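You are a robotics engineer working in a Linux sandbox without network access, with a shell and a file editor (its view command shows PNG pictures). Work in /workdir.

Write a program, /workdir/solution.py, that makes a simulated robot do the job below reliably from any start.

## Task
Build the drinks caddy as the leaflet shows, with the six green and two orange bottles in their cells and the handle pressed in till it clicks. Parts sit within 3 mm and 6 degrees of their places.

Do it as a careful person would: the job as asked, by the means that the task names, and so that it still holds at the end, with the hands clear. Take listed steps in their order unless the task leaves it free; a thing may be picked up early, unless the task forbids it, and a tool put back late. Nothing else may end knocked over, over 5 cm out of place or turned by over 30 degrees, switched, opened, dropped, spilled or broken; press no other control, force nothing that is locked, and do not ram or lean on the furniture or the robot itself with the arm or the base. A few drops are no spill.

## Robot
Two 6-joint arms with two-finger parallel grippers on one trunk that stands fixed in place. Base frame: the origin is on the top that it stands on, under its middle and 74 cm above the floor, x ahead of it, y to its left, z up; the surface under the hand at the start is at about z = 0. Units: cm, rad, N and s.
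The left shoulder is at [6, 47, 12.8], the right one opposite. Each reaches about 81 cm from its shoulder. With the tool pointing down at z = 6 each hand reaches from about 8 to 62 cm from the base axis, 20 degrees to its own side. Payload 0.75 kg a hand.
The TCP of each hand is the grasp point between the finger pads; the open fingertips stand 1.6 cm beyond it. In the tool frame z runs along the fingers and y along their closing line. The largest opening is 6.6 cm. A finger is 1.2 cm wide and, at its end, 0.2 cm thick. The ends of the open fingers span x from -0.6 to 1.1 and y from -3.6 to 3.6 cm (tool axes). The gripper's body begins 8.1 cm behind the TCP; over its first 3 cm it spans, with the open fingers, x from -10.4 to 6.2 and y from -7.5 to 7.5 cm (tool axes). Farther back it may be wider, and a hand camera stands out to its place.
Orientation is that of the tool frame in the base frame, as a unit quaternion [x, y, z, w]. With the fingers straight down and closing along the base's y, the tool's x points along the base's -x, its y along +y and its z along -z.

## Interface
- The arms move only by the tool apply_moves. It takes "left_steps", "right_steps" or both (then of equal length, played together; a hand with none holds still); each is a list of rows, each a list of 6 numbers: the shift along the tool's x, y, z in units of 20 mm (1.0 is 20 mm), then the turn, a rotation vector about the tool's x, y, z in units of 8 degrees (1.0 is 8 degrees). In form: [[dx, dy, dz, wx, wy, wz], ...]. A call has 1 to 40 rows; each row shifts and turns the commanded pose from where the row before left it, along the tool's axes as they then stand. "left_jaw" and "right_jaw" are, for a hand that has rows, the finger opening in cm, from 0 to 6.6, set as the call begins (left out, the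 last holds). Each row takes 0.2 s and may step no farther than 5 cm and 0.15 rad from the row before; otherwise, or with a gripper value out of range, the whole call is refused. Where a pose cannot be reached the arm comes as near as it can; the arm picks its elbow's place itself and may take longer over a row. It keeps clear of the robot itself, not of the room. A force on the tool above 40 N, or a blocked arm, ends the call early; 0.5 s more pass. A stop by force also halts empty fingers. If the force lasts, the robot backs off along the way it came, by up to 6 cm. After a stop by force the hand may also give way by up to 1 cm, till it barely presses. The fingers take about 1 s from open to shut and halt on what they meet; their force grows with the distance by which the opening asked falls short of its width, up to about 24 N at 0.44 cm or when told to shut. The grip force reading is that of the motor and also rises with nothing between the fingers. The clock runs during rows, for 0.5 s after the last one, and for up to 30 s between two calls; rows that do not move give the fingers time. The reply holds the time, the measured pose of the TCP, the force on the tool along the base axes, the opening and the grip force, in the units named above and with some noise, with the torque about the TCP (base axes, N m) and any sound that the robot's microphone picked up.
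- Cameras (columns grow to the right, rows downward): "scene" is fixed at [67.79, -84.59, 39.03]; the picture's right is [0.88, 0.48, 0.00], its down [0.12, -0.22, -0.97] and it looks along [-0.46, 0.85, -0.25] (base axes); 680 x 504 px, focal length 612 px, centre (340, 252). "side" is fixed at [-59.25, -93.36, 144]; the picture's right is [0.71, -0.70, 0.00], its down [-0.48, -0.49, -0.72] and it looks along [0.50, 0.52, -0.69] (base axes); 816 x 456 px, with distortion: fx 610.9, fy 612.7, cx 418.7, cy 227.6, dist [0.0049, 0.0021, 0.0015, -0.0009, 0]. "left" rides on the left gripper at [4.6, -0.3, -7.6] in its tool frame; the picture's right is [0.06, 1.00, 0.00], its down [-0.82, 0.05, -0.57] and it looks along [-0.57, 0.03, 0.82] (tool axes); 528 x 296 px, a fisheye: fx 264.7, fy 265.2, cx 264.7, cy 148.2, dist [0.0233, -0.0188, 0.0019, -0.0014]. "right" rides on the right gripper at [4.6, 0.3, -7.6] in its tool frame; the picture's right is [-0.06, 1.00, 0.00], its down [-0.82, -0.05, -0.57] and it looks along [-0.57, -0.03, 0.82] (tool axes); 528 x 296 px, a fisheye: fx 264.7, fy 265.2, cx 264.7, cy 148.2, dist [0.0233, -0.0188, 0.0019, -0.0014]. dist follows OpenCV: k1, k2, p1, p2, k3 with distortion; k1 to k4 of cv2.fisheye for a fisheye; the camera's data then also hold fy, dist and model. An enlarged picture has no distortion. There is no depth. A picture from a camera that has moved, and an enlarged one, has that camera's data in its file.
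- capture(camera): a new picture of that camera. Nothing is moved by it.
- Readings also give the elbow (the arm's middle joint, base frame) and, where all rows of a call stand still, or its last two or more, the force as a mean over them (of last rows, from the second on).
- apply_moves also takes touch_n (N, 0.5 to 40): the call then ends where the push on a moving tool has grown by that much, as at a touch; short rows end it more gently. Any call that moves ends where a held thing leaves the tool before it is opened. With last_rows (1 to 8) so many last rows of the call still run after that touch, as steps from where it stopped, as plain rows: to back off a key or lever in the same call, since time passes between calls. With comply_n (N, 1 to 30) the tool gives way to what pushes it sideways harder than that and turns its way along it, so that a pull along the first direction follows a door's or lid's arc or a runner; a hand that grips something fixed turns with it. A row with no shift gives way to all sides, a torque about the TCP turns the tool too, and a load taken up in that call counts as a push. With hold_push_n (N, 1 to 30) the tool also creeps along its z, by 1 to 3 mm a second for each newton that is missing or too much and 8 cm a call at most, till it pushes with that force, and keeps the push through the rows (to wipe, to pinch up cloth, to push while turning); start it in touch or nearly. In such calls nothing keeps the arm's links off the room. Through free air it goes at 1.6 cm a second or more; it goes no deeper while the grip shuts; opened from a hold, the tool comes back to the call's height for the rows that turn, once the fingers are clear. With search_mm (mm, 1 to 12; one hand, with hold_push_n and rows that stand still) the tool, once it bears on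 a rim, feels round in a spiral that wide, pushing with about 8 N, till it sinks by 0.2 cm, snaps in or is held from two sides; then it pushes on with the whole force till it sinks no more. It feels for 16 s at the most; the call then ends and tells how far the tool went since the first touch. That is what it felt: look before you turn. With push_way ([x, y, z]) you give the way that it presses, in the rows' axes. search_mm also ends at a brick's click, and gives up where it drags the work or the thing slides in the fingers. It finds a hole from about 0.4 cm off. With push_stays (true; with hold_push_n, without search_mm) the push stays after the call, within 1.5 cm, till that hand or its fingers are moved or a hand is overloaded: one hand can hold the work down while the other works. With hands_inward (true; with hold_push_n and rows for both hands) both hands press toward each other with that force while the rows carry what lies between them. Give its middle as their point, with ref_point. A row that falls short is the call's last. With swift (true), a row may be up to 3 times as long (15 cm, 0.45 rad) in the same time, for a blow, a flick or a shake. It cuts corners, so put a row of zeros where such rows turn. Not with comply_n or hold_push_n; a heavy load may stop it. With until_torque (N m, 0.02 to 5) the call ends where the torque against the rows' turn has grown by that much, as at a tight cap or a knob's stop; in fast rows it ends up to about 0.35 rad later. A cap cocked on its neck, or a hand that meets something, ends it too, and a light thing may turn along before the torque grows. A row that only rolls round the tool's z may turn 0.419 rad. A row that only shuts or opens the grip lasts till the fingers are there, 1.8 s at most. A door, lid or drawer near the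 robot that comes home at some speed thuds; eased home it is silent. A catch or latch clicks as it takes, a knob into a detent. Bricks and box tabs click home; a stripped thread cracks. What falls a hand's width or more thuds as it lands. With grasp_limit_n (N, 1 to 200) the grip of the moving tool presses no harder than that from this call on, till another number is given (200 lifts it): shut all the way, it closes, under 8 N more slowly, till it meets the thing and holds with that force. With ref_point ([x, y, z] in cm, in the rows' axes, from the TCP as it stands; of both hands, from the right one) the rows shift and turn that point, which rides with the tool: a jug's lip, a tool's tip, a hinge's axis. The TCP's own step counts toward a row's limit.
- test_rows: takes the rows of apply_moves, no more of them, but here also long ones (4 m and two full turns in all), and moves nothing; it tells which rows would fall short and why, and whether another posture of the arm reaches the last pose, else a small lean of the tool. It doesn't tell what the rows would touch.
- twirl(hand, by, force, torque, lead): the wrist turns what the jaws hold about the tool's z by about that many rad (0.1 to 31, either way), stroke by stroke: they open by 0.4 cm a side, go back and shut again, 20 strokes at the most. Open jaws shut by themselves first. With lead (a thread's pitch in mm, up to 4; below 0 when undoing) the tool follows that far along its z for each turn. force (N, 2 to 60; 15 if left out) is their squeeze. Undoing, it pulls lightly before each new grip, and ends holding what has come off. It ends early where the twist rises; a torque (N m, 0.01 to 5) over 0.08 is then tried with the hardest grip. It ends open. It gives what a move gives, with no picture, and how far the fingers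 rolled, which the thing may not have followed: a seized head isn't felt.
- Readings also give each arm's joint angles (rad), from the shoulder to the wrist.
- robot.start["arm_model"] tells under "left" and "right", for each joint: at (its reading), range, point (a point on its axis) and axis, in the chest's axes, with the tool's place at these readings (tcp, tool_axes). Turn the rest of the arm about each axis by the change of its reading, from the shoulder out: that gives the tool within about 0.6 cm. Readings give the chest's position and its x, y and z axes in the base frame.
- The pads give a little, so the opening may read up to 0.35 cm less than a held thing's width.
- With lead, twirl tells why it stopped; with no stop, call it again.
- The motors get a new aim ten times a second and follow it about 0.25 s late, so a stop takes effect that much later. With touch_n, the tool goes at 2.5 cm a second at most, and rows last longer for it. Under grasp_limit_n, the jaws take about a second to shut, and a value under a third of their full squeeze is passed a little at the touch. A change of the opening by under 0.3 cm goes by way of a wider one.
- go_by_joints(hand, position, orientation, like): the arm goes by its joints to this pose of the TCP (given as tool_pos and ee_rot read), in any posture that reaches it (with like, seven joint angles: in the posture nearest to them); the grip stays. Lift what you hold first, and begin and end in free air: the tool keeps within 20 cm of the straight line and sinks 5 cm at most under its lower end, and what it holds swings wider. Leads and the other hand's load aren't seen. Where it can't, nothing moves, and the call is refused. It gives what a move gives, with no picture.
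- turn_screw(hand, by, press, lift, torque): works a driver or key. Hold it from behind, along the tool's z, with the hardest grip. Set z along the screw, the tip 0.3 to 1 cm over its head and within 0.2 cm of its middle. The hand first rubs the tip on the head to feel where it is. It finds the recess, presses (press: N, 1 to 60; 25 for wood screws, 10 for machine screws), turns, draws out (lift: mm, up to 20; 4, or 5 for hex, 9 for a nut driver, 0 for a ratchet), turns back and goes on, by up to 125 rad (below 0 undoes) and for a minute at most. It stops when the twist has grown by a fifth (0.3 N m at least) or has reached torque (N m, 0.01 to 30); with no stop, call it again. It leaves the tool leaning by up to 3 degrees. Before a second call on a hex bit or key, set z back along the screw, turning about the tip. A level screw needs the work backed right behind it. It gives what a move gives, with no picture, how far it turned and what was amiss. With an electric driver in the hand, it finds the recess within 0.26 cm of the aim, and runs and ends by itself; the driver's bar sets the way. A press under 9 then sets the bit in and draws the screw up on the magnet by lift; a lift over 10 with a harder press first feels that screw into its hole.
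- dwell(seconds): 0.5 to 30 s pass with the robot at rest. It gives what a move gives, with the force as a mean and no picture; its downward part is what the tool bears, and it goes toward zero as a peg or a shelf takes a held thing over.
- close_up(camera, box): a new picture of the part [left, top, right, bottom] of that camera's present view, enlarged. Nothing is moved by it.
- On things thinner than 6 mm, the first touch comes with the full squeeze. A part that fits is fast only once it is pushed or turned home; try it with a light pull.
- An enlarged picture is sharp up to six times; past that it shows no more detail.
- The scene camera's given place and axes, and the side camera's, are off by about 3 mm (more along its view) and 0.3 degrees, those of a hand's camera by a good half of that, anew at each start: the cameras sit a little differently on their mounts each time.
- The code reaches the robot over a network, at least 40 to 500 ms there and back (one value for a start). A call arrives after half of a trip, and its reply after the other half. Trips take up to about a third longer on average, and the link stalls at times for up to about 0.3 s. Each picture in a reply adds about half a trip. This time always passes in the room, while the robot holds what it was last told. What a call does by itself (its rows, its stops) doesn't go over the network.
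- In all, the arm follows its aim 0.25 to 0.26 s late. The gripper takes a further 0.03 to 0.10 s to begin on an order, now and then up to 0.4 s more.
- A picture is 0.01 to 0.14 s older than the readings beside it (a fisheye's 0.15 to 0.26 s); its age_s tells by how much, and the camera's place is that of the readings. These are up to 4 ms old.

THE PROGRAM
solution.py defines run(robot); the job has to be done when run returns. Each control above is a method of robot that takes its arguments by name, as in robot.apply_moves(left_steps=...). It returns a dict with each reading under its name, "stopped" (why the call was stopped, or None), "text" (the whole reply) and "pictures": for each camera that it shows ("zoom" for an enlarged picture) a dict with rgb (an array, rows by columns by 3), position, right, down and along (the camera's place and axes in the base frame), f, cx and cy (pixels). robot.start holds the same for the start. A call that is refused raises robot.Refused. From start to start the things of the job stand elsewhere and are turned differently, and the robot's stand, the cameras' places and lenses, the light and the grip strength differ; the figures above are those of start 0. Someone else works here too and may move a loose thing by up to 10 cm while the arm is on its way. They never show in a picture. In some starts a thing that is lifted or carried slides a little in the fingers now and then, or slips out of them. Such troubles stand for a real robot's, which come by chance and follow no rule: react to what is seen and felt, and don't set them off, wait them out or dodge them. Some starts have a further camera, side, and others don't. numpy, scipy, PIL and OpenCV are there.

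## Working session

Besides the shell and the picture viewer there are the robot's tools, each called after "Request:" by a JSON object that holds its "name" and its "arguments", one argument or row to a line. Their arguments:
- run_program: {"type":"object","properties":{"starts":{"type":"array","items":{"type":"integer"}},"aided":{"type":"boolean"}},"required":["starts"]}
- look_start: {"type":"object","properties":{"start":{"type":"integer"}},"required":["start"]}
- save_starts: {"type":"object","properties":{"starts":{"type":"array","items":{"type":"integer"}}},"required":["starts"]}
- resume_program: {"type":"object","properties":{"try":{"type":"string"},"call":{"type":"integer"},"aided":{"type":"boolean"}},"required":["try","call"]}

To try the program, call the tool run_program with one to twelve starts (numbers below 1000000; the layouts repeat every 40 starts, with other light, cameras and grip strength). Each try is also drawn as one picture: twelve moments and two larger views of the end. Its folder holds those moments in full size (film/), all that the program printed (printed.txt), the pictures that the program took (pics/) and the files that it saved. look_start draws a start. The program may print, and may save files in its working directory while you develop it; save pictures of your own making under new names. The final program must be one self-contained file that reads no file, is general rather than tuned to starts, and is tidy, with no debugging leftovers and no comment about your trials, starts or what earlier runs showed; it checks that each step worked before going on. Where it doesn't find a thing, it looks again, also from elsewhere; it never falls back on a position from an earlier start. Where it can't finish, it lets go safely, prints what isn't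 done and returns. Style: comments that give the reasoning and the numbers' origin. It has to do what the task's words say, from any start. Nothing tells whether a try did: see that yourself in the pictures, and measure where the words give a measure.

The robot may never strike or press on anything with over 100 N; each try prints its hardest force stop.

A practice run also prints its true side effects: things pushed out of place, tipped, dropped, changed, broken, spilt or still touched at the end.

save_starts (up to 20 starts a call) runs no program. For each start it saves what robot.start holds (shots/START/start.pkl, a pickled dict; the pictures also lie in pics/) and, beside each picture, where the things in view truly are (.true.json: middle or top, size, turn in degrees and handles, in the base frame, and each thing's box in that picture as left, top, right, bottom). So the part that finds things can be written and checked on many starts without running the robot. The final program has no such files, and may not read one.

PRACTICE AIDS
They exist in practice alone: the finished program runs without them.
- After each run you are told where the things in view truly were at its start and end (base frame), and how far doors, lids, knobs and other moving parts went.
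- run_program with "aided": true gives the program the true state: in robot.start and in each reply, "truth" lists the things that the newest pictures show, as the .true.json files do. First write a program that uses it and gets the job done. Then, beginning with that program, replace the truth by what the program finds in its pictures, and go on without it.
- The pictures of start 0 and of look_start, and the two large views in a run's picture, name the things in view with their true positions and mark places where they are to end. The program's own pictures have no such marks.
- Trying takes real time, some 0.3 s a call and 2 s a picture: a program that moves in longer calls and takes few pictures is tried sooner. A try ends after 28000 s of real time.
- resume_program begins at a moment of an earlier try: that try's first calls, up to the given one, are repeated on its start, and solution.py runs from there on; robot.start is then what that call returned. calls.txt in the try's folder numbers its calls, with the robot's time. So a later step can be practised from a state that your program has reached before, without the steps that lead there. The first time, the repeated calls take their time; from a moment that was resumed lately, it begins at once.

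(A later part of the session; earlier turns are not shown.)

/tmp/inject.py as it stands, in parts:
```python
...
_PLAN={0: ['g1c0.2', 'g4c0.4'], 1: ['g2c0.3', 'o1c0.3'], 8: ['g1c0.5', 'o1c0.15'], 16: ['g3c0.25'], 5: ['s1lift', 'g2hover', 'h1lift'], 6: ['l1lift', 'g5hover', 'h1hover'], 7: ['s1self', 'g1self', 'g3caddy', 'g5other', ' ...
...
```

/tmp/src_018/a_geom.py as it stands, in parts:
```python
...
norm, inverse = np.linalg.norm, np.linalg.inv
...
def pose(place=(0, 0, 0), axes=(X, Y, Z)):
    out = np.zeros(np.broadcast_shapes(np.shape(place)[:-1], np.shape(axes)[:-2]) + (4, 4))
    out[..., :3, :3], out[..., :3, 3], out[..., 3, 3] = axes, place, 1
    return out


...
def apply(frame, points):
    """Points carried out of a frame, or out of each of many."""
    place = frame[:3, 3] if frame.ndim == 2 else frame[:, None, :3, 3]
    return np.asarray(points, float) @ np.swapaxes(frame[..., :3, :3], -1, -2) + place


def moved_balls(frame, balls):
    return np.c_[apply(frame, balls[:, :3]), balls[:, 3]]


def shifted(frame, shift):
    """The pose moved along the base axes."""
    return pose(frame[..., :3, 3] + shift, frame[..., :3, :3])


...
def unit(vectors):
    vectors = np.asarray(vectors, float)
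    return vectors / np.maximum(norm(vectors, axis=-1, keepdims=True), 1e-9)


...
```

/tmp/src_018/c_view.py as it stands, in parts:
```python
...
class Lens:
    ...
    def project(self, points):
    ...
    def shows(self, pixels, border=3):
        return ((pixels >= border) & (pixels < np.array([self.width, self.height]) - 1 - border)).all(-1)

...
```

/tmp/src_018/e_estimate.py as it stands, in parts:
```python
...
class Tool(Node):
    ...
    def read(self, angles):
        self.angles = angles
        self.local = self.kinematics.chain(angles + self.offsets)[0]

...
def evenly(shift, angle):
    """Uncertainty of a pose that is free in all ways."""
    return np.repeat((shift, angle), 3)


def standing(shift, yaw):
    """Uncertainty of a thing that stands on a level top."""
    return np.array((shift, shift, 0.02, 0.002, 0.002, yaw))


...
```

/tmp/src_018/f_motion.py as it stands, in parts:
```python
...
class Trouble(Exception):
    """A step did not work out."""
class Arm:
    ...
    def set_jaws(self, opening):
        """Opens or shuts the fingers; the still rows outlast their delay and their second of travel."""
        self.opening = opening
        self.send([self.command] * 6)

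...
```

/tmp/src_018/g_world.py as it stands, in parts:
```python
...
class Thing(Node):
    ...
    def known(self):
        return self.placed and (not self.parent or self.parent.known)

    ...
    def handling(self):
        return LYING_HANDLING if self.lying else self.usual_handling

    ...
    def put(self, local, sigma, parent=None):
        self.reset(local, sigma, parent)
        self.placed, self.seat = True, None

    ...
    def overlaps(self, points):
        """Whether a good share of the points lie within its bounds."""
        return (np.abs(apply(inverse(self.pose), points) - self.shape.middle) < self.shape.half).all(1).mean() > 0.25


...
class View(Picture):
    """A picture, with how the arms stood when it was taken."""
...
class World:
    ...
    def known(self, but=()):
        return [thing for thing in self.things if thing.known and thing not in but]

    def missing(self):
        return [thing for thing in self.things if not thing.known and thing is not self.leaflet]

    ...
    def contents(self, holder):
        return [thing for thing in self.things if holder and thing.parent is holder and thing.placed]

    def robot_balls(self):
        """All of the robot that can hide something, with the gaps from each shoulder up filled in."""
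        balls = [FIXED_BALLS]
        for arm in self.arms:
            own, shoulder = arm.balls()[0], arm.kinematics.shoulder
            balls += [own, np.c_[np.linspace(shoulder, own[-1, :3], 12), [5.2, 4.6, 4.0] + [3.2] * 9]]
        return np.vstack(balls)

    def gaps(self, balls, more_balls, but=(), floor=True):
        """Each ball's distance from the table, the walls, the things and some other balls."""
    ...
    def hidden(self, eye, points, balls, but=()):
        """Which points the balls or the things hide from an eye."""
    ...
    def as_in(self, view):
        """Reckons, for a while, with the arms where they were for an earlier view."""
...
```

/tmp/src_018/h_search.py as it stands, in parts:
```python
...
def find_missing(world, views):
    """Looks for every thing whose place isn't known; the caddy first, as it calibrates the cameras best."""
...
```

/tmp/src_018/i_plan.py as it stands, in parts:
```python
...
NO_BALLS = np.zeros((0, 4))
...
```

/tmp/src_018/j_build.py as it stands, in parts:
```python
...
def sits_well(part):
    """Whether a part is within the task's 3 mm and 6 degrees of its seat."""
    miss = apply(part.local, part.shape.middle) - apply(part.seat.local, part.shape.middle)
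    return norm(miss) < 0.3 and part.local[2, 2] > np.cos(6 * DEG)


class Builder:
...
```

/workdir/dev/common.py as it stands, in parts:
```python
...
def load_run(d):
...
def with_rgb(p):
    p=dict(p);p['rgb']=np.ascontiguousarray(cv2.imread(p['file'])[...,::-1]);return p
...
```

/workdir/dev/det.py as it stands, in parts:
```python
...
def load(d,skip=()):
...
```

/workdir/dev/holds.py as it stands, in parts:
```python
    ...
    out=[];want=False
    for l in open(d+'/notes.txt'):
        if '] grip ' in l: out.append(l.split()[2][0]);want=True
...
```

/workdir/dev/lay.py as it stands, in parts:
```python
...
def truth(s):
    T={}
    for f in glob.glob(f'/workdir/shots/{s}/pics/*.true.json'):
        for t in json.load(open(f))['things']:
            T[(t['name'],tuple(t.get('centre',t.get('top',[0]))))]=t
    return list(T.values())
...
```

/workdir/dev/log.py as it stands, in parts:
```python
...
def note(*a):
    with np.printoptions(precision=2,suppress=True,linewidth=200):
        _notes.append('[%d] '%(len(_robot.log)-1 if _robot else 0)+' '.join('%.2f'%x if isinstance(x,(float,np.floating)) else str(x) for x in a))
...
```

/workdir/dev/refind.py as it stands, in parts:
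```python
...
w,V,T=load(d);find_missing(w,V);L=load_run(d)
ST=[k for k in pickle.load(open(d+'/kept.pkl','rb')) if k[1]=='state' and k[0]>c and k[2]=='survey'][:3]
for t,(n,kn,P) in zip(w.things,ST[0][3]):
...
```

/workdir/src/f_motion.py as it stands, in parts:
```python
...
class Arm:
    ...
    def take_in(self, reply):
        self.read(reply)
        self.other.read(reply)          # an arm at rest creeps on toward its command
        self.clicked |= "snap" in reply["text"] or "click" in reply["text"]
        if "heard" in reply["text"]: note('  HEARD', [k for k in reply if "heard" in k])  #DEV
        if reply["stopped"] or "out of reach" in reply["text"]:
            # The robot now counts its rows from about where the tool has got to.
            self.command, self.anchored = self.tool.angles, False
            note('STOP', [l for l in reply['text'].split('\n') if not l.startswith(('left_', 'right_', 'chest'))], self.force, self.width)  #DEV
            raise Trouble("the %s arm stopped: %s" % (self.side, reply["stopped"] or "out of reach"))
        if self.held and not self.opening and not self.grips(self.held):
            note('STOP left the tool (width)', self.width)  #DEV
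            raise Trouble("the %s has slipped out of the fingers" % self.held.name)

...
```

```bash
cd /workdir && python3 - <<'E'
import pickle
L=pickle.load(open('runs/018_start167/log.pkl','rb'))
print(L[0][2].get('truth')[:2])
for i in (153,156):
    print([t for t in L[i][2].get('truth',[]) if 'short' in str(t)][-1:])
E
cat dev/lay.py | head -20; cat dev/log.py; cat dev/build.py; sed -n 1,30p dev/det.py
```

```text
[{'name': 'drinks caddy', 'centre': [32.2, 11.7, 3.5], 'size': [29.4, 13.8, 7.0], 'yaw': -91.0, 'tilt': 0, 'foot_top_z': [0.0, 7.0]}, {'name': 'long divider', 'centre': [40.0, 45.7, 4.3], 'size': [24.9, 0.6, 7.0], 'yaw': -74.0, 'tilt': 0, 'foot_top_z': [0.8, 7.8]}]
[{'name': 'short divider', 'centre': [32.1, 5.3, 4.6], 'size': [12.1, 0.6, 7.0], 'yaw': -1.0, 'tilt': 0, 'foot_top_z': [1.1, 8.1]}]
[{'name': 'short divider', 'centre': [32.1, 5.3, 4.6], 'size': [12.1, 0.6, 7.0], 'yaw': -1.0, 'tilt': 0, 'foot_top_z': [1.1, 8.1]}]
import json,glob,pickle,numpy as np
def truth(s):
    T={}
    for f in glob.glob(f'/workdir/shots/{s}/pics/*.true.json'):
        for t in json.load(open(f))['things']:
            T[(t['name'],tuple(t.get('centre',t.get('top',[0]))))]=t
    return list(T.values())
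if __name__=='__main__':
  for s in range(40):
    T=truth(s); d=pickle.load(open(f'shots/{s}/start.pkl','rb'))
    print(s,list(d['pictures']),d['pictures']['scene']['position'],d['pictures']['scene']['f'],d['pictures']['scene']['rgb'].shape,d['pictures']['left']['rgb'].shape,d['pictures']['left']['f'],d['pictures']['left'].get('model'),d['chest position'],d['arm_model']['left']['point'][1])
    for t in sorted(T,key=lambda t:t['name']):
        if 'bottle' in t['name']: continue
        print('    ',t['name'],t['centre'],t['size'],t['yaw'],{k:v for k,v in t.items() if k not in('name','centre','size','yaw','box','tilt')})
    print('    ',[(t['name'][0],t['centre'][:2]) for t in T if 'bottle' in t['name']],set(tuple(t['size']) for t in T if 'bottle' in t['name']))
import pickle as _pickle,time as _time
_notes=[];_kept=[];_robot=None
def note(*a):
    with np.printoptions(precision=2,suppress=True,linewidth=200):
        _notes.append('[%d] '%(len(_robot.log)-1 if _robot else 0)+' '.join('%.2f'%x if isinstance(x,(float,np.floating)) else str(x) for x in a))
def keep(*a): _kept.append((len(_robot.log)-1 if _robot else 0,)+a)
class Logged:
    """Development only: records every call and reply."""
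    def __init__(s,robot):
        s._r=robot;s.start=robot.start;s.Refused=robot.Refused;s.log=[('start',{},s._slim(robot.start))]
    def _slim(s,r):
        r=dict(r);r['pictures']={k:{a:b for a,b in v.items() if a!='rgb'} for k,v in r.get('pictures',{}).items()};return r
    def __getattr__(s,n):
        def f(**k):
            t=_time.time();r=getattr(s._r,n)(**k);s.log.append((n,k,dict(s._slim(r),wall=(t,_time.time()))));return r
        return f
    def save(s):
        _pickle.dump(s.log,open('log.pkl','wb'));_pickle.dump(_kept,open('kept.pkl','wb'));open('notes.txt','w').write('\n'.join(_notes)+'\n')
"""build.py [final | dev EXTRA.py ...]"""
import sys,glob,re
src=''.join(open(f).read() for f in sorted(glob.glob('/workdir/src/*.py')))
if sys.argv[1]=='final':
    src=''.join(l for l in src.splitlines(True) if not l.rstrip().endswith('#DEV'))
else:
    src+='\n'+open('/workdir/dev/log.py').read()
    for f in sys.argv[2:]: src+='\n'+open(f).read()
    src+='''
_run=run
def run(robot):
    global _robot
    _robot=robot=Logged(robot)
    try: _run(robot)
    except BaseException:
        import traceback;note(traceback.format_exc());raise
    finally: robot.save()
'''
open('/workdir/solution.py','w').write(src)
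print(len(src.splitlines()),'lines')
"""det.py [runs...] [-v] [-s]: the first survey's finding on recorded pictures"""
from common import *
from lay import truth
import common
class Fake:
    def __init__(s,start):
        s.start=dict(start);s.start['pictures']={k:with_rgb(v) for k,v in start['pictures'].items()}
def load(d,skip=()):
    L=load_run(d);w=World(Fake(L[0][2]));shots=[]
    for n,a,r in L[1:]:
        if n=='close_up': break
        if n in('apply_moves','go_by_joints'):
            if any(not s[1].arm for s in shots) and len(shots)>8: break
            for arm in w.arms: arm.read(r)
        elif n=='capture' and a['camera'] not in skip:
            p=with_rgb(list(r['pictures'].values())[0]);cam=w.cameras[a['camera']];cam.learn_tint(p)
            shots.append((p,cam,[arm.tool.angles for arm in w.arms]))
    V=[View(*s) for s in shots]
    for v,s in zip(V,shots): v.file=s[0]['file']
    return w,V,truth(int(d.split('start')[1])%40)
def errors(w,T):
    o=[]
    for n,things in(('drinks',[w.caddy]),('caddy handle',[w.handle]),('long',[w.long]),('short',w.shorts),('lime',w.greens),('orange',w.oranges),('leaflet',[w.leaflet])):
        e=[min([norm(th.pose[:2,3]-t['centre'][:2]) for th in things if th.known]+[99]) for t in T if n in t['name']]
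        if e: o.append('%s %.2f'%(n[-6:],max(e)))
    return ' '.join(o)
if __name__=='__main__':
    D=[a for a in sys.argv[1:] if 'runs' in a] or sorted(glob.glob('runs/010_*'))
    for d in D:
        N=[];common.note=print if '-v' in sys.argv else lambda *a:N.append(a)
```

```bash
cd /workdir && cat > dev/mkinject.py <<'E'
"""mkinject.py MODE 'LAYOUT:ev,ev ...' -> /tmp/inject.py (aided runs only).
ev = KIND+N+WHAT: kind l/s/g/o/h, its Nth grip, what in lift|hover|cFRACTION|self|caddy|other
MODE: full | only (just one part of the first event's kind) | data (as only; stop after the look round)"""
import sys
from lay import truth
C=[[t['centre'][:2] for t in truth(n) if t['name']=='drinks caddy'][0] for n in range(40)]
plan={int(a.split(':')[0]):a.split(':')[1].split(',') for a in sys.argv[2].split()}
open('/tmp/inject.py','w').write('_POS=%r\n_PLAN=%r\n_MODE=%r\n'%(C,plan,sys.argv[1])+'''
_count=collections.Counter();_what=[None];_rng=np.random.default_rng(1)
def _events(s):
    c=[t['centre'][:2] for t in s.world.robot.start['truth'] if t['name']=='drinks caddy'][0]
    return _PLAN.get(int(norm(np.array(_POS)-c,axis=1).argmin()),[])
def _drop(arm,path=()):
    held=arm.held;arm.held=None;_what[0]=None;arm.opening=min(6.6,held.handling.width+0.5);note('INJECT drop',held.name,held.pose[:3,3])
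    if len(path): _play(arm,path,False)
    arm.set_jaws(arm.opening);arm.held=held;_count['drop']+=1
    raise Trouble('dropped on purpose')
_take,_play,_descend,_steps,_look=Builder.take,Arm.play,Builder.descend,Builder.plan_steps,Builder.look_round
def _take2(s,move):
    k=move.part.name[0];_count[k]+=1
    what=next((e[2:] for e in _events(s) if e[:2]==k+str(_count[k])),None);_what[0]=None
    if what in('self','caddy','other'):
        t={'self':move.part.parent or move.part,'caddy':s.world.caddy,'other':s.world.oranges[0]}[what]
        own=[t]+s.world.contents(t)
        for _ in range(200):
            d=_rng.uniform(2,10)*unit(np.r_[_rng.normal(size=2),0]);P=shifted(t.local,d)
            if s.world.gaps(moved_balls(P,t.shape.balls),NO_BALLS,own,floor=False).min()>1: break
        t.local=P;note('INJECT shift',t.name,d)
    _take(s,move);_what[0]=what
    if what=='lift': _drop(move.arm)
def _play2(s,path,free=True):
    if s.held and _what[0] and _what[0][0]=='c' and _what[0]!='caddy':
        k=max(1,int(len(path)*float(_what[0][1:])));_play(s,path[:k],False);_drop(s,path[k:k+5])
    _play(s,path,free)
def _descend2(s,move):
    if _what[0]=='hover': _drop(move.arm)
    _descend(s,move)
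def _steps2(s):
    S=_steps(s)
    return S if _MODE=='full' else [(p[-1:],q[:1]) for p,q in S if p[0].name[0]==_events(s)[0][0]]
def _look2(s,*a):
    _look(s,*a)
    if _MODE=='data' and _count['drop']: s.setbacks=99;raise Trouble('end of data')
Builder.take,Arm.play,Builder.descend,Builder.plan_steps,Builder.look_round=_take2,_play2,_descend2,_steps2,_look2
if _MODE!='full': Builder.undone=lambda s:[p.name for P,Q in s.steps for p in P if not(p.seat in Q and sits_well(p))]
''')
E
cd dev && python3 mkinject.py data '20:s1c0.02 21:s1c0.1 22:s1c0.2 23:s1c0.3 24:s1c0.5 25:s1c0.9 26:l1c0.05 27:l1c0.2 28:l1c0.85 29:h1c0.05 30:h1c0.25 31:h1c0.9' && cd .. && python3 dev/build.py dev /tmp/inject.py
```

```text
2168 lines
```

Request:
{"name": "run_program", "arguments": {
  "starts": [180,181,182,183,184,185,186,187,188,189,190,191],
  "aided": true
}}

```text
start 180: the program ran to its end; ended at 150 s after 60 calls; force stops 0; side effects: none; picture: runs/019_start180/film.png
truly, at the start (base frame, cm): drinks caddy middle [29.6, 16.6, 3.5], turned 126.0 degrees; long divider middle [54.5, 47.3, 4.3], turned -90.0 degrees; short divider middle [36.5, 47.3, 4.3], turned -90.0 degrees; short divider middle [42.5, 47.3, 4.3], turned -90.0 degrees; short divider middle [48.5, 47.3, 4.3], turned -90.0 degrees; lime soda bottle middle [40.7, -21.8, 7.6], turned 13.0 degrees; lime soda bottle middle [15.0, -30.4, 7.6], turned 23.0 degrees; lime soda bottle middle [37.1, -12.8, 7.6], turned -109.0 degrees; orange soda bottle middle [37.7, -41.8, 7.6], turned -13.0 degrees; lime soda bottle middle [55.3, -14.1, 7.6], turned 81.0 degrees; lime soda bottle middle [37.7, -32.7, 7.6], turned -174.0 degrees; lime soda bottle middle [59.5, -31.2, 7.6], turned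 40.0 degrees; orange soda bottle middle [23.7, -15.5, 7.6], turned -18.0 degrees; caddy handle middle [55.5, 11.5, 11.2], turned -86.0 degrees; handle holder middle [55.5, 11.5, 2.0], turned -86.0 degrees; divider holder middle [45.5, 47.3, 1.3], turned -90.0 degrees
truly, at the end (base frame, cm): drinks caddy middle [29.6, 16.6, 3.5], turned 126.0 degrees; long divider middle [54.5, 47.3, 4.3], turned -90.0 degrees; short divider middle [36.5, 47.3, 4.3], turned -90.0 degrees; short divider middle [42.5, 47.3, 4.3], turned -90.0 degrees; short divider middle [48.5, 47.3, 4.3], turned -90.0 degrees; lime soda bottle middle [40.7, -21.8, 7.6], turned 13.0 degrees; lime soda bottle middle [15.0, -30.4, 7.6], turned 23.0 degrees; lime soda bottle middle [37.1, -12.8, 7.6], turned -109.0 degrees; orange soda bottle middle [37.7, -41.8, 7.6], turned -13.0 degrees; lime soda bottle middle [55.3, -14.1, 7.6], turned 81.0 degrees; lime soda bottle middle [37.7, -32.7, 7.6], turned -174.0 degrees; lime soda bottle middle [59.5, -31.2, 7.6], turned 40.0 degrees; orange soda bottle middle [23.7, -15.5, 7.6], turned -18.0 degrees; caddy handle middle [55.5, 11.5, 11.2], turned -86.0 degrees; divider holder middle [45.5, 47.3, 1.3], turned -90.0 degrees
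Setback: dropped on purpose
Setback: end of data
Not in place: short divider

start 181: the program ran to its end; ended at 145 s after 59 calls; force stops 0; side effects: none; picture: runs/019_start181/film.png
truly, at the start (base frame, cm): drinks caddy middle [20.6, 15.1, 3.5], turned -111.0 degrees; long divider middle [41.7, 41.8, 4.3], turned -85.0 degrees; short divider middle [23.8, 40.3, 4.3], turned -85.0 degrees; short divider middle [29.7, 40.8, 4.3], turned -85.0 degrees; short divider middle [35.7, 41.3, 4.3], turned -85.0 degrees; lime soda bottle middle [50.3, -39.6, 7.6], turned 40.0 degrees; lime soda bottle middle [25.8, -22.8, 7.6], turned 21.0 degrees; lime soda bottle middle [24.2, -37.4, 7.6], turned -95.0 degrees; orange soda bottle middle [7.4, -17.3, 7.6], turned 77.0 degrees; lime soda bottle middle [37.8, -23.2, 7.6], turned 95.0 degrees; lime soda bottle middle [13.4, -8.3, 7.6], turned 83.0 degrees; lime soda bottle middle [60.4, -19.5, 7.6], turned 171.0 degrees; orange soda bottle middle [11.6, -34.3, 7.6], turned -130.0 degrees; caddy handle middle [44.8, 10.2, 11.2], turned -101.0 degrees; handle holder middle [44.8, 10.2, 2.0], turned -101.0 degrees; divider holder middle [32.7, 41.0, 1.3], turned -85.0 degrees
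truly, at the end (base frame, cm): drinks caddy middle [20.6, 15.1, 3.5], turned -111.0 degrees; long divider middle [41.7, 41.8, 4.3], turned -85.0 degrees; short divider middle [23.8, 40.3, 4.3], turned -85.0 degrees; short divider middle [29.8, 40.8, 4.3], turned -85.0 degrees; short divider middle [34.9, 40.8, 6.1], turned -87.0 degrees; lime soda bottle middle [50.3, -39.6, 7.6], turned 40.0 degrees; lime soda bottle middle [25.8, -22.8, 7.6], turned 21.0 degrees; lime soda bottle middle [24.2, -37.4, 7.6], turned -95.0 degrees; orange soda bottle middle [7.4, -17.3, 7.6], turned 77.0 degrees; lime soda bottle middle [37.8, -23.2, 7.6], turned 95.0 degrees; lime soda bottle middle [13.4, -8.3, 7.6], turned 83.0 degrees; lime soda bottle middle [60.4, -19.5, 7.6], turned 171.0 degrees; orange soda bottle middle [11.6, -34.3, 7.6], turned -130.0 degrees; caddy handle middle [44.8, 10.2, 11.2], turned -101.0 degrees; divider holder middle [32.7, 41.0, 1.3], turned -85.0 degrees
Setback: dropped on purpose
Setback: end of data
Not in place: short divider

start 182: the program ran to its end; ended at 143 s after 59 calls; force stops 0; side effects: none; picture: runs/019_start182/film.png
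truly, at the start (base frame, cm): drinks caddy middle [29.9, -0.3, 3.5], turned 102.0 degrees; long divider middle [34.6, 30.3, 4.3], turned -78.0 degrees; short divider middle [17.0, 26.6, 4.3], turned -78.0 degrees; short divider middle [22.9, 27.8, 4.3], turned -78.0 degrees; short divider middle [28.8, 29.1, 4.3], turned -78.0 degrees; lime soda bottle middle [20.4, -54.2, 7.6], turned -166.0 degrees; lime soda bottle middle [10.1, -15.3, 7.6], turned 130.0 degrees; lime soda bottle middle [56.8, -36.2, 7.6], turned -125.0 degrees; orange soda bottle middle [44.8, -37.7, 7.6], turned -10.0 degrees; lime soda bottle middle [41.2, -25.9, 7.6], turned -147.0 degrees; lime soda bottle middle [46.5, -58.1, 7.6], turned -103.0 degrees; lime soda bottle middle [14.7, -24.0, 7.6], turned 162.0 degrees; orange soda bottle middle [23.4, -24.5, 7.6], turned -97.0 degrees; caddy handle middle [56.1, -11.8, 11.2], turned -87.0 degrees; handle holder middle [56.1, -11.8, 2.0], turned -87.0 degrees; divider holder middle [25.8, 28.4, 1.3], turned -78.0 degrees
truly, at the end (base frame, cm): drinks caddy middle [29.9, -0.3, 3.5], turned 102.0 degrees; long divider middle [34.6, 30.3, 4.3], turned -78.0 degrees; short divider middle [17.0, 26.6, 4.3], turned -78.0 degrees; short divider middle [22.9, 27.8, 4.3], turned -78.0 degrees; short divider middle [28.7, 28.9, 4.3], turned -78.0 degrees; lime soda bottle middle [20.4, -54.2, 7.6], turned -166.0 degrees; lime soda bottle middle [10.1, -15.3, 7.6], turned 130.0 degrees; lime soda bottle middle [56.8, -36.2, 7.6], turned -125.0 degrees; orange soda bottle middle [44.8, -37.7, 7.6], turned -10.0 degrees; lime soda bottle middle [41.2, -25.9, 7.6], turned -147.0 degrees; lime soda bottle middle [46.5, -58.1, 7.6], turned -103.0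 degrees; lime soda bottle middle [14.7, -24.0, 7.6], turned 162.0 degrees; orange soda bottle middle [23.4, -24.5, 7.6], turned -97.0 degrees; caddy handle middle [56.1, -11.8, 11.2], turned -87.0 degrees; divider holder middle [25.8, 28.5, 1.3], turned -78.0 degrees
Setback: dropped on purpose
Setback: end of data
Not in place: short divider

start 183: the program ran to its end; ended at 139 s after 58 calls; force stops 0; side effects: none; picture: runs/019_start183/film.png
truly, at the start (base frame, cm): drinks caddy middle [35.9, 8.0, 3.5], turned -94.0 degrees; long divider middle [43.2, 46.0, 4.3], turned -76.0 degrees; short divider middle [25.7, 41.7, 4.3], turned -76.0 degrees; short divider middle [31.5, 43.1, 4.3], turned -76.0 degrees; short divider middle [37.3, 44.6, 4.3], turned -76.0 degrees; lime soda bottle middle [45.1, -17.5, 7.6], turned -16.0 degrees; lime soda bottle middle [22.6, 12.8, 7.6], turned 117.0 degrees; lime soda bottle middle [16.1, -17.0, 7.6], turned 27.0 degrees; orange soda bottle middle [63.9, -25.2, 7.6], turned 69.0 degrees; lime soda bottle middle [23.0, -1.2, 7.6], turned -160.0 degrees; lime soda bottle middle [27.8, -28.8, 7.6], turned -154.0 degrees; lime soda bottle middle [30.1, -17.2, 7.6], turned 156.0 degrees; orange soda bottle middle [41.5, -35.8, 7.6], turned -96.0 degrees; caddy handle middle [55.1, 6.5, 11.2], turned -83.0 degrees; divider holder middle [34.4, 43.8, 1.3], turned -76.0 degrees; handle holder middle [55.1, 6.5, 2.0], turned -83.0 degrees
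truly, at the end (base frame, cm): drinks caddy middle [35.9, 8.0, 3.5], turned -94.0 degrees; long divider middle [43.1, 46.0, 4.3], turned -76.0 degrees; short divider middle [25.6, 41.7, 4.3], turned -76.0 degrees; short divider middle [31.5, 43.1, 4.3], turned -76.0 degrees; short divider middle [37.4, 44.0, 4.3], turned -75.0 degrees; lime soda bottle middle [45.1, -17.5, 7.6], turned -16.0 degrees; lime soda bottle middle [22.6, 12.8, 7.6], turned 117.0 degrees; lime soda bottle middle [16.1, -17.0, 7.6], turned 27.0 degrees; orange soda bottle middle [63.9, -25.2, 7.6], turned 69.0 degrees; lime soda bottle middle [23.0, -1.2, 7.6], turned -160.0 degrees; lime soda bottle middle [27.8, -28.8, 7.6], turned -154.0 degrees; lime soda bottle middle [30.1, -17.2, 7.6], turned 156.0 degrees; orange soda bottle middle [41.5, -35.8, 7.6], turned -96.0 degrees; caddy handle middle [55.1, 6.5, 11.2], turned -83.0 degrees; divider holder middle [34.4, 43.8, 1.3], turned -76.0 degrees
Setback: dropped on purpose
Setback: end of data
Not in place: short divider

start 184: the program ran to its end; ended at 323 s after 113 calls; force stops 0; side effects: none; picture: runs/019_start184/film.png
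truly, at the start (base frame, cm): drinks caddy middle [36.4, 0.5, 3.5], turned -95.0 degrees; long divider middle [40.6, 36.1, 4.3], turned -100.0 degrees; short divider middle [22.9, 39.4, 4.3], turned -100.0 degrees; short divider middle [28.8, 38.3, 4.3], turned -100.0 degrees; short divider middle [34.7, 37.2, 4.3], turned -100.0 degrees; lime soda bottle middle [67.4, -9.8, 7.6], turned 156.0 degrees; lime soda bottle middle [22.7, 9.3, 7.6], turned 50.0 degrees; lime soda bottle middle [63.1, -30.2, 7.6], turned 35.0 degrees; orange soda bottle middle [39.0, -31.1, 7.6], turned -68.0 degrees; lime soda bottle middle [52.6, -36.1, 7.6], turned 9.0 degrees; lime soda bottle middle [36.5, -41.2, 7.6], turned -85.0 degrees; lime soda bottle middle [20.0, -47.6, 7.6], turned -139.0 degrees; orange soda bottle middle [10.7, -20.3, 7.6], turned 132.0 degrees; caddy handle middle [51.0, -1.2, 11.2], turned -92.0 degrees; divider holder middle [31.7, 37.8, 1.3], turned -100.0 degrees; handle holder middle [51.0, -1.2, 2.0], turned -92.0 degrees
truly, at the end (base frame, cm): drinks caddy middle [36.4, 0.5, 3.5], turned -95.0 degrees; long divider middle [40.6, 36.1, 4.3], turned -100.0 degrees; short divider middle [22.9, 39.4, 4.3], turned -100.0 degrees; short divider middle [28.8, 38.3, 4.3], turned -100.0 degrees; short divider middle [35.5, 19.2, 3.5], turned -142.0 degrees; lime soda bottle middle [67.4, -9.8, 7.6], turned 156.0 degrees; lime soda bottle middle [22.7, 9.3, 7.6], turned 50.0 degrees; lime soda bottle middle [63.1, -30.2, 7.6], turned 35.0 degrees; orange soda bottle middle [39.0, -31.1, 7.6], turned -68.0 degrees; lime soda bottle middle [52.6, -36.1, 7.6], turned 9.0 degrees; lime soda bottle middle [36.5, -41.2, 7.6], turned -85.0 degrees; lime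 soda bottle middle [20.0, -47.6, 7.6], turned -139.0 degrees; orange soda bottle middle [10.7, -20.3, 7.6], turned 132.0 degrees; caddy handle middle [51.0, -1.2, 11.2], turned -92.0 degrees; divider holder middle [31.7, 37.8, 1.3], turned -100.0 degrees
Setback: dropped on purpose
Setback: end of data
Not in place: short divider

start 185: the simulator could not run this start; take another

start 186: the program ran to its end; ended at 159 s after 61 calls; force stops 0; side effects: none; picture: runs/019_start186/film.png
truly, at the start (base frame, cm): drinks caddy middle [20.0, 9.2, 3.5], turned 101.0 degrees; long divider middle [36.3, 35.3, 4.3], turned -112.0 degrees; short divider middle [19.7, 42.1, 4.3], turned -112.0 degrees; short divider middle [25.2, 39.9, 4.3], turned -112.0 degrees; short divider middle [30.8, 37.6, 4.3], turned -112.0 degrees; lime soda bottle middle [49.1, -16.8, 7.6], turned -143.0 degrees; lime soda bottle middle [34.5, -36.5, 7.6], turned -40.0 degrees; lime soda bottle middle [15.6, -23.8, 7.6], turned -17.0 degrees; orange soda bottle middle [66.2, -19.0, 7.6], turned 176.0 degrees; lime soda bottle middle [38.4, -11.8, 7.6], turned -78.0 degrees; lime soda bottle middle [11.3, -15.0, 7.6], turned 125.0 degrees; lime soda bottle middle [58.7, -31.9, 7.6], turned -116.0 degrees; orange soda bottle middle [29.0, -19.4, 7.6], turned 56.0 degrees; caddy handle middle [52.0, 12.4, 11.2], turned -70.0 degrees; handle holder middle [52.0, 12.4, 2.0], turned -70.0 degrees; divider holder middle [28.0, 38.7, 1.3], turned -112.0 degrees
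truly, at the end (base frame, cm): drinks caddy middle [20.0, 9.2, 3.5], turned 101.0 degrees; long divider middle [36.2, 35.2, 5.6], turned -115.0 degrees; short divider middle [19.6, 42.2, 4.3], turned -112.0 degrees; short divider middle [25.2, 39.9, 4.3], turned -112.0 degrees; short divider middle [30.7, 37.6, 4.3], turned -112.0 degrees; lime soda bottle middle [49.1, -16.8, 7.6], turned -143.0 degrees; lime soda bottle middle [34.5, -36.5, 7.6], turned -40.0 degrees; lime soda bottle middle [15.6, -23.8, 7.6], turned -17.0 degrees; orange soda bottle middle [66.2, -19.0, 7.6], turned 176.0 degrees; lime soda bottle middle [38.4, -11.8, 7.6], turned -78.0 degrees; lime soda bottle middle [11.3, -15.0, 7.6], turned 125.0 degrees; lime soda bottle middle [58.7, -31.9, 7.6], turned -116.0 degrees; orange soda bottle middle [29.0, -19.4, 7.6], turned 56.0 degrees; caddy handle middle [52.0, 12.4, 11.2], turned -70.0 degrees; divider holder middle [27.9, 38.7, 1.3], turned -112.0 degrees
Setback: dropped on purpose
Setback: end of data
Not in place: long divider

start 187: the program ran to its end; ended at 291 s after 115 calls; force stops 0; side effects: none; picture: runs/019_start187/film.png
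truly, at the start (base frame, cm): drinks caddy middle [22.4, 5.1, 3.5], turned -36.0 degrees; long divider middle [49.2, 36.0, 4.3], turned -85.0 degrees; short divider middle [31.3, 34.5, 4.3], turned -85.0 degrees; short divider middle [37.3, 35.0, 4.3], turned -85.0 degrees; short divider middle [43.3, 35.5, 4.3], turned -85.0 degrees; lime soda bottle middle [60.4, -11.0, 7.6], turned 2.0 degrees; lime soda bottle middle [54.1, -26.9, 7.6], turned 32.0 degrees; lime soda bottle middle [31.1, -16.9, 7.6], turned 2.0 degrees; orange soda bottle middle [30.2, -32.6, 7.6], turned -4.0 degrees; lime soda bottle middle [24.8, -40.9, 7.6], turned -130.0 degrees; lime soda bottle middle [37.9, -36.2, 7.6], turned 8.0 degrees; lime soda bottle middle [49.9, -36.3, 7.6], turned -171.0 degrees; orange soda bottle middle [13.5, -27.9, 7.6], turned 150.0 degrees; caddy handle middle [50.4, 4.7, 11.2], turned -90.0 degrees; handle holder middle [50.4, 4.7, 2.0], turned -90.0 degrees; divider holder middle [40.3, 35.2, 1.3], turned -85.0 degrees
truly, at the end (base frame, cm): drinks caddy middle [22.4, 5.1, 3.5], turned -36.0 degrees; long divider middle [47.5, 37.1, 2.6], turned -85.0 degrees; short divider middle [31.4, 34.5, 4.3], turned -85.0 degrees; short divider middle [37.4, 35.0, 4.3], turned -85.0 degrees; short divider middle [43.3, 35.5, 4.3], turned -85.0 degrees; lime soda bottle middle [60.4, -11.0, 7.6], turned 2.0 degrees; lime soda bottle middle [54.1, -26.9, 7.6], turned 32.0 degrees; lime soda bottle middle [31.1, -16.9, 7.6], turned 2.0 degrees; orange soda bottle middle [30.2, -32.6, 7.6], turned -4.0 degrees; lime soda bottle middle [24.8, -40.9, 7.6], turned -130.0 degrees; lime soda bottle middle [37.9, -36.2, 7.6], turned 8.0 degrees; lime soda bottle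 middle [49.9, -36.3, 7.6], turned -171.0 degrees; orange soda bottle middle [13.5, -27.9, 7.6], turned 150.0 degrees; caddy handle middle [50.4, 4.7, 11.2], turned -90.0 degrees; divider holder middle [40.4, 35.2, 1.3], turned -85.0 degrees
Setback: dropped on purpose
Setback: end of data
Not in place: long divider

start 188: the program ran to its end; ended at 358 s after 144 calls; force stops 0; side effects: none; picture: runs/019_start188/film.png
truly, at the start (base frame, cm): drinks caddy middle [28.0, 6.1, 3.5], turned -13.0 degrees; long divider middle [35.5, 35.8, 4.3], turned -67.0 degrees; short divider middle [18.9, 28.7, 4.3], turned -67.0 degrees; short divider middle [24.4, 31.1, 4.3], turned -67.0 degrees; short divider middle [30.0, 33.4, 4.3], turned -67.0 degrees; lime soda bottle middle [39.8, -17.2, 7.6], turned 37.0 degrees; lime soda bottle middle [32.6, -50.6, 7.6], turned -32.0 degrees; lime soda bottle middle [47.4, -48.1, 7.6], turned 72.0 degrees; orange soda bottle middle [54.6, -36.1, 7.6], turned 170.0 degrees; lime soda bottle middle [43.9, -33.6, 7.6], turned 54.0 degrees; lime soda bottle middle [24.1, -10.7, 7.6], turned 56.0 degrees; lime soda bottle middle [32.1, -29.2, 7.6], turned -177.0 degrees; orange soda bottle middle [20.3, -46.9, 7.6], turned 17.0 degrees; caddy handle middle [52.2, -9.7, 11.2], turned -82.0 degrees; handle holder middle [52.2, -9.7, 2.0], turned -82.0 degrees; divider holder middle [27.2, 32.3, 1.3], turned -67.0 degrees
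truly, at the end (base frame, cm): drinks caddy middle [28.0, 6.1, 3.5], turned -13.0 degrees; long divider middle [28.3, 16.8, 0.8], turned -13.0 degrees; short divider middle [18.7, 29.1, 4.3], turned -67.0 degrees; short divider middle [24.4, 31.1, 4.3], turned -67.0 degrees; short divider middle [30.0, 33.4, 4.3], turned -67.0 degrees; lime soda bottle middle [39.8, -17.2, 7.6], turned 37.0 degrees; lime soda bottle middle [32.6, -50.6, 7.6], turned -32.0 degrees; lime soda bottle middle [47.4, -48.1, 7.6], turned 72.0 degrees; orange soda bottle middle [54.6, -36.1, 7.6], turned 170.0 degrees; lime soda bottle middle [43.9, -33.6, 7.6], turned 54.0 degrees; lime soda bottle middle [24.1, -10.7, 7.6], turned 56.0 degrees; lime soda bottle middle [32.1, -29.2, 7.6], turned -177.0 degrees; orange soda bottle middle [20.3, -46.9, 7.6], turned 17.0 degrees; caddy handle middle [52.2, -9.7, 11.2], turned -82.0 degrees; divider holder middle [27.2, 32.3, 1.3], turned -67.0 degrees
Setback: the orange bottle can't be found
Setback: dropped on purpose
Setback: end of data
Not in place: long divider

start 189: the program ran to its end; ended at 312 s after 116 calls; force stops 0; side effects: dc handle is still touched; picture: runs/019_start189/film.png
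truly, at the start (base frame, cm): drinks caddy middle [27.2, 11.2, 3.5], turned -78.0 degrees; long divider middle [43.6, 46.7, 4.3], turned -75.0 degrees; short divider middle [26.2, 42.0, 4.3], turned -75.0 degrees; short divider middle [32.0, 43.6, 4.3], turned -75.0 degrees; short divider middle [37.8, 45.2, 4.3], turned -75.0 degrees; lime soda bottle middle [63.8, 2.4, 7.6], turned -97.0 degrees; lime soda bottle middle [19.2, -17.4, 7.6], turned -5.0 degrees; lime soda bottle middle [39.5, -19.1, 7.6], turned -88.0 degrees; orange soda bottle middle [34.0, -43.7, 7.6], turned 51.0 degrees; lime soda bottle middle [45.7, -10.5, 7.6], turned 61.0 degrees; lime soda bottle middle [28.4, -24.8, 7.6], turned 2.0 degrees; lime soda bottle middle [30.8, -16.3, 7.6], turned -71.0 degrees; orange soda bottle middle [16.9, -31.3, 7.6], turned -54.0 degrees; caddy handle middle [47.9, 14.9, 11.2], turned -96.0 degrees; handle holder middle [47.9, 14.9, 2.0], turned -96.0 degrees; divider holder middle [34.9, 44.4, 1.3], turned -75.0 degrees
truly, at the end (base frame, cm): drinks caddy middle [27.2, 11.2, 3.5], turned -78.0 degrees; long divider middle [43.9, 46.8, 4.3], turned -75.0 degrees; short divider middle [26.2, 42.1, 4.3], turned -75.0 degrees; short divider middle [32.0, 43.6, 4.3], turned -75.0 degrees; short divider middle [37.8, 45.1, 4.3], turned -75.0 degrees; lime soda bottle middle [63.8, 2.4, 7.6], turned -97.0 degrees; lime soda bottle middle [19.2, -17.4, 7.6], turned -5.0 degrees; lime soda bottle middle [39.5, -19.1, 7.6], turned -88.0 degrees; orange soda bottle middle [34.0, -43.7, 7.6], turned 51.0 degrees; lime soda bottle middle [45.7, -10.5, 7.6], turned 61.0 degrees; lime soda bottle middle [28.4, -24.8, 7.6], turned 2.0 degrees; lime soda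 bottle middle [30.8, -16.3, 7.6], turned -71.0 degrees; orange soda bottle middle [16.9, -31.3, 7.6], turned -54.0 degrees; caddy handle middle [28.5, 54.5, 10.5], turned -30.0 degrees; divider holder middle [34.9, 44.4, 1.3], turned -75.0 degrees
Setback: dropped on purpose
Setback: end of data
Not in place: handle

start 190: the program ran to its end; ended at 301 s after 119 calls; force stops 0; side effects: dc handle is still touched; picture: runs/019_start190/film.png
truly, at the start (base frame, cm): drinks caddy middle [26.4, 10.8, 3.5], turned 60.0 degrees; long divider middle [44.9, 49.3, 4.3], turned -62.0 degrees; short divider middle [29.0, 40.8, 4.3], turned -62.0 degrees; short divider middle [34.3, 43.7, 4.3], turned -62.0 degrees; short divider middle [39.6, 46.5, 4.3], turned -62.0 degrees; lime soda bottle middle [48.2, -10.3, 7.6], turned 90.0 degrees; lime soda bottle middle [45.5, -36.9, 7.6], turned 179.0 degrees; lime soda bottle middle [35.7, -17.0, 7.6], turned -129.0 degrees; orange soda bottle middle [18.9, -16.9, 7.6], turned 158.0 degrees; lime soda bottle middle [10.6, -29.7, 7.6], turned 144.0 degrees; lime soda bottle middle [25.4, -27.2, 7.6], turned 111.0 degrees; lime soda bottle middle [47.5, -21.4, 7.6], turned 69.0 degrees; orange soda bottle middle [37.0, -34.5, 7.6], turned -116.0 degrees; caddy handle middle [50.2, 11.2, 11.2], turned -78.0 degrees; handle holder middle [50.2, 11.2, 2.0], turned -78.0 degrees; divider holder middle [37.0, 45.1, 1.3], turned -62.0 degrees
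truly, at the end (base frame, cm): drinks caddy middle [26.4, 10.8, 3.5], turned 60.0 degrees; long divider middle [45.6, 48.7, 4.3], turned -62.0 degrees; short divider middle [29.1, 40.8, 4.3], turned -62.0 degrees; short divider middle [34.3, 43.6, 4.3], turned -62.0 degrees; short divider middle [39.4, 46.3, 4.3], turned -62.0 degrees; lime soda bottle middle [48.2, -10.3, 7.6], turned 90.0 degrees; lime soda bottle middle [45.5, -36.9, 7.6], turned 179.0 degrees; lime soda bottle middle [35.7, -17.0, 7.6], turned -129.0 degrees; orange soda bottle middle [18.9, -16.9, 7.6], turned 158.0 degrees; lime soda bottle middle [10.6, -29.7, 7.6], turned 144.0 degrees; lime soda bottle middle [25.4, -27.2, 7.6], turned 111.0 degrees; lime soda bottle middle [47.5, -21.4, 7.6], turned 69.0 degrees; orange soda bottle middle [37.0, -34.5, 7.6], turned -116.0 degrees; caddy handle middle [32.5, 46.6, 9.5], turned -43.0 degrees; divider holder middle [37.0, 45.1, 1.3], turned -62.0 degrees
Setback: dropped on purpose
Setback: end of data
Not in place: handle

start 191: the program ran to its end; ended at 334 s after 118 calls; force stops 0; side effects: dc handle is still touched; picture: runs/019_start191/film.png
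truly, at the start (base frame, cm): drinks caddy middle [24.8, 8.0, 3.5], turned -13.0 degrees; long divider middle [48.8, 39.0, 4.3], turned -79.0 degrees; short divider middle [31.1, 35.6, 4.3], turned -79.0 degrees; short divider middle [37.0, 36.7, 4.3], turned -79.0 degrees; short divider middle [42.9, 37.9, 4.3], turned -79.0 degrees; lime soda bottle middle [51.9, -27.4, 7.6], turned 14.0 degrees; lime soda bottle middle [50.0, -41.4, 7.6], turned 19.0 degrees; lime soda bottle middle [24.7, -11.1, 7.6], turned 67.0 degrees; orange soda bottle middle [66.9, 1.7, 7.6], turned -151.0 degrees; lime soda bottle middle [13.7, -11.4, 7.6], turned -132.0 degrees; lime soda bottle middle [24.5, -21.5, 7.6], turned -134.0 degrees; lime soda bottle middle [33.4, -9.4, 7.6], turned 154.0 degrees; orange soda bottle middle [20.2, -49.3, 7.6], turned -45.0 degrees; caddy handle middle [49.5, 2.2, 11.2], turned -79.0 degrees; divider holder middle [39.9, 37.3, 1.3], turned -79.0 degrees
truly, at the end (base frame, cm): drinks caddy middle [24.8, 8.0, 3.5], turned -13.0 degrees; long divider middle [48.8, 39.0, 4.3], turned -79.0 degrees; short divider middle [31.1, 35.6, 4.3], turned -79.0 degrees; short divider middle [37.0, 36.7, 4.3], turned -79.0 degrees; short divider middle [42.7, 38.5, 4.3], turned -79.0 degrees; lime soda bottle middle [51.9, -27.4, 7.6], turned 14.0 degrees; lime soda bottle middle [50.0, -41.4, 7.6], turned 19.0 degrees; lime soda bottle middle [24.7, -11.1, 7.6], turned 67.0 degrees; orange soda bottle middle [66.9, 1.7, 7.6], turned -151.0 degrees; lime soda bottle middle [13.7, -11.4, 7.6], turned -132.0 degrees; lime soda bottle middle [24.5, -21.5, 7.6], turned -134.0 degrees; lime soda bottle middle [33.4, -9.4, 7.6], turned 154.0 degrees;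 orange soda bottle middle [20.2, -49.3, 7.6], turned -45.0 degrees; caddy handle middle [31.8, 37.4, 5.6], turned 124.0 degrees; divider holder middle [39.9, 37.3, 1.3], turned -79.0 degrees
Setback: dropped on purpose
Setback: end of data
Not in place: handle
```

```bash
cd /workdir && cat > dev/fall.py <<'E'
"""fall.py: helpers; world as at the look round after a drop, with its views (grouped by round)"""
from det import *
def fallen(d,c=None):
    common.note=lambda *a:None
    if c is None: c=[int(l[1:l.index(']')]) for l in open(d+'/notes.txt') if 'INJECT drop' in l or 'STOP' in l and 'left the tool' in l][-1]
    f='/tmp/fall_%s_%d.pkl'%(d.split('/')[-1],c)
    w,V,T=load(d);L=load_run(d)
    if os.path.exists(f):
        cov,st=pickle.load(open(f,'rb'));w.estimator.covariance=cov
        for n,(l,o) in zip(w.estimator.nodes,st):
            n.local=l
            if o is not None: n.offsets=o
    else:
        find_missing(w,V);pickle.dump((w.estimator.covariance,[(n.local,getattr(n,'offsets',None)) for n in w.estimator.nodes]),open(f,'wb'))
    ST=[k for k in pickle.load(open(d+'/kept.pkl','rb')) if k[1]=='state' and k[0]>c and k[2]=='survey'][:3]
    for t,(n,kn,P) in zip(w.things,ST[0][3]):
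        par=t.parent
        if par and not kn: t.near_seats=[t.seat]
        if t is not w.caddy and w.caddy.overlaps(P[None,:3,3]+Z): par=w.caddy
        t.put(inverse(par.pose)@P if par else P,evenly(.1,.003) if par else standing(.3,.01),par);t.placed=kn
    R=[];tr=[]
    for st in ST:
        V=[]
        for n,a,r in L[c:st[0]+1]:
            if n in('apply_moves','go_by_joints'):
                for arm in w.arms: arm.read(r)
            elif r['pictures']:
                p=list(r['pictures'].values())[0];V.append(View(with_rgb(p),w.cameras[a['camera']],[arm.tool.angles for arm in w.arms]));V[-1].file=p['file']
                tr+=r.get('truth',[])
        c=st[0]+1;R.append(V)
    m=w.missing()[0]
    tr=[t for t in tr if m.name.replace('green','lime soda').replace('orange','orange soda') in t['name'] and 'holder' not in t['name'] and all(norm(apply(o.pose,o.shape.middle)-t['centre'])>1.2 for o in w.known())]
    return w,R,m,tr[-1] if tr else None
if __name__=='__main__':
  rows=[]
  for d in sys.argv[1:]:
    w,R,m,t=fallen(d);print(d,m.name,t,[len(V) for V in R]);cr=[]
    for v in sum(R,[]):
        with w.as_in(v):
            p=apply(inverse(v.camera.pose),np.array([t['centre']]));px=v.lens.project(p)[0];hid=w.hidden(v.camera.pose[:3,3],np.array([t['centre']]),w.robot_balls())[0]
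        if v.lens.shows(px,25) and not hid and 'zoom' not in v.file:
            r=int(16*v.lens.focus[0]/norm(p));cr.append((r,cv2.resize(cv2.getRectSubPix(cv2.imread(v.file),(2*r,2*r),tuple(px)),(240,240),interpolation=cv2.INTER_CUBIC)))
    cr=[c for r,c in sorted(cr,key=lambda c:-c[0])][:6];rows.append(np.hstack(cr+[0*cr[0]]*(6-len(cr))))
  cv2.imwrite('/workdir/view/m.png',np.vstack(rows))
E
export OMP_NUM_THREADS=1; python3 dev/fall.py runs/018_start167 runs/019_start18{1,4,6,7,8} runs/018_start168
```

```text
runs/018_start167 short divider {'name': 'short divider', 'centre': [28.6, 45.1, 2.7], 'size': [12.1, 0.6, 7.0], 'yaw': -127.0, 'tilt': 101, 'foot_top_z': [0.8, 4.6]} [12, 14, 14]Traceback (most recent call last):
  File "/workdir/dev/fall.py", line 37, in <module>
    w,R,m,t=fallen(d);print(d,m.name,t,[len(V) for V in R]);cr=[]
            ~~~~~~^^^
  File "/workdir/dev/fall.py", line 31, in fallen
    m=w.missing()[0]
      ~~~~~~~~~~~^^^
IndexError: list index out of range
```

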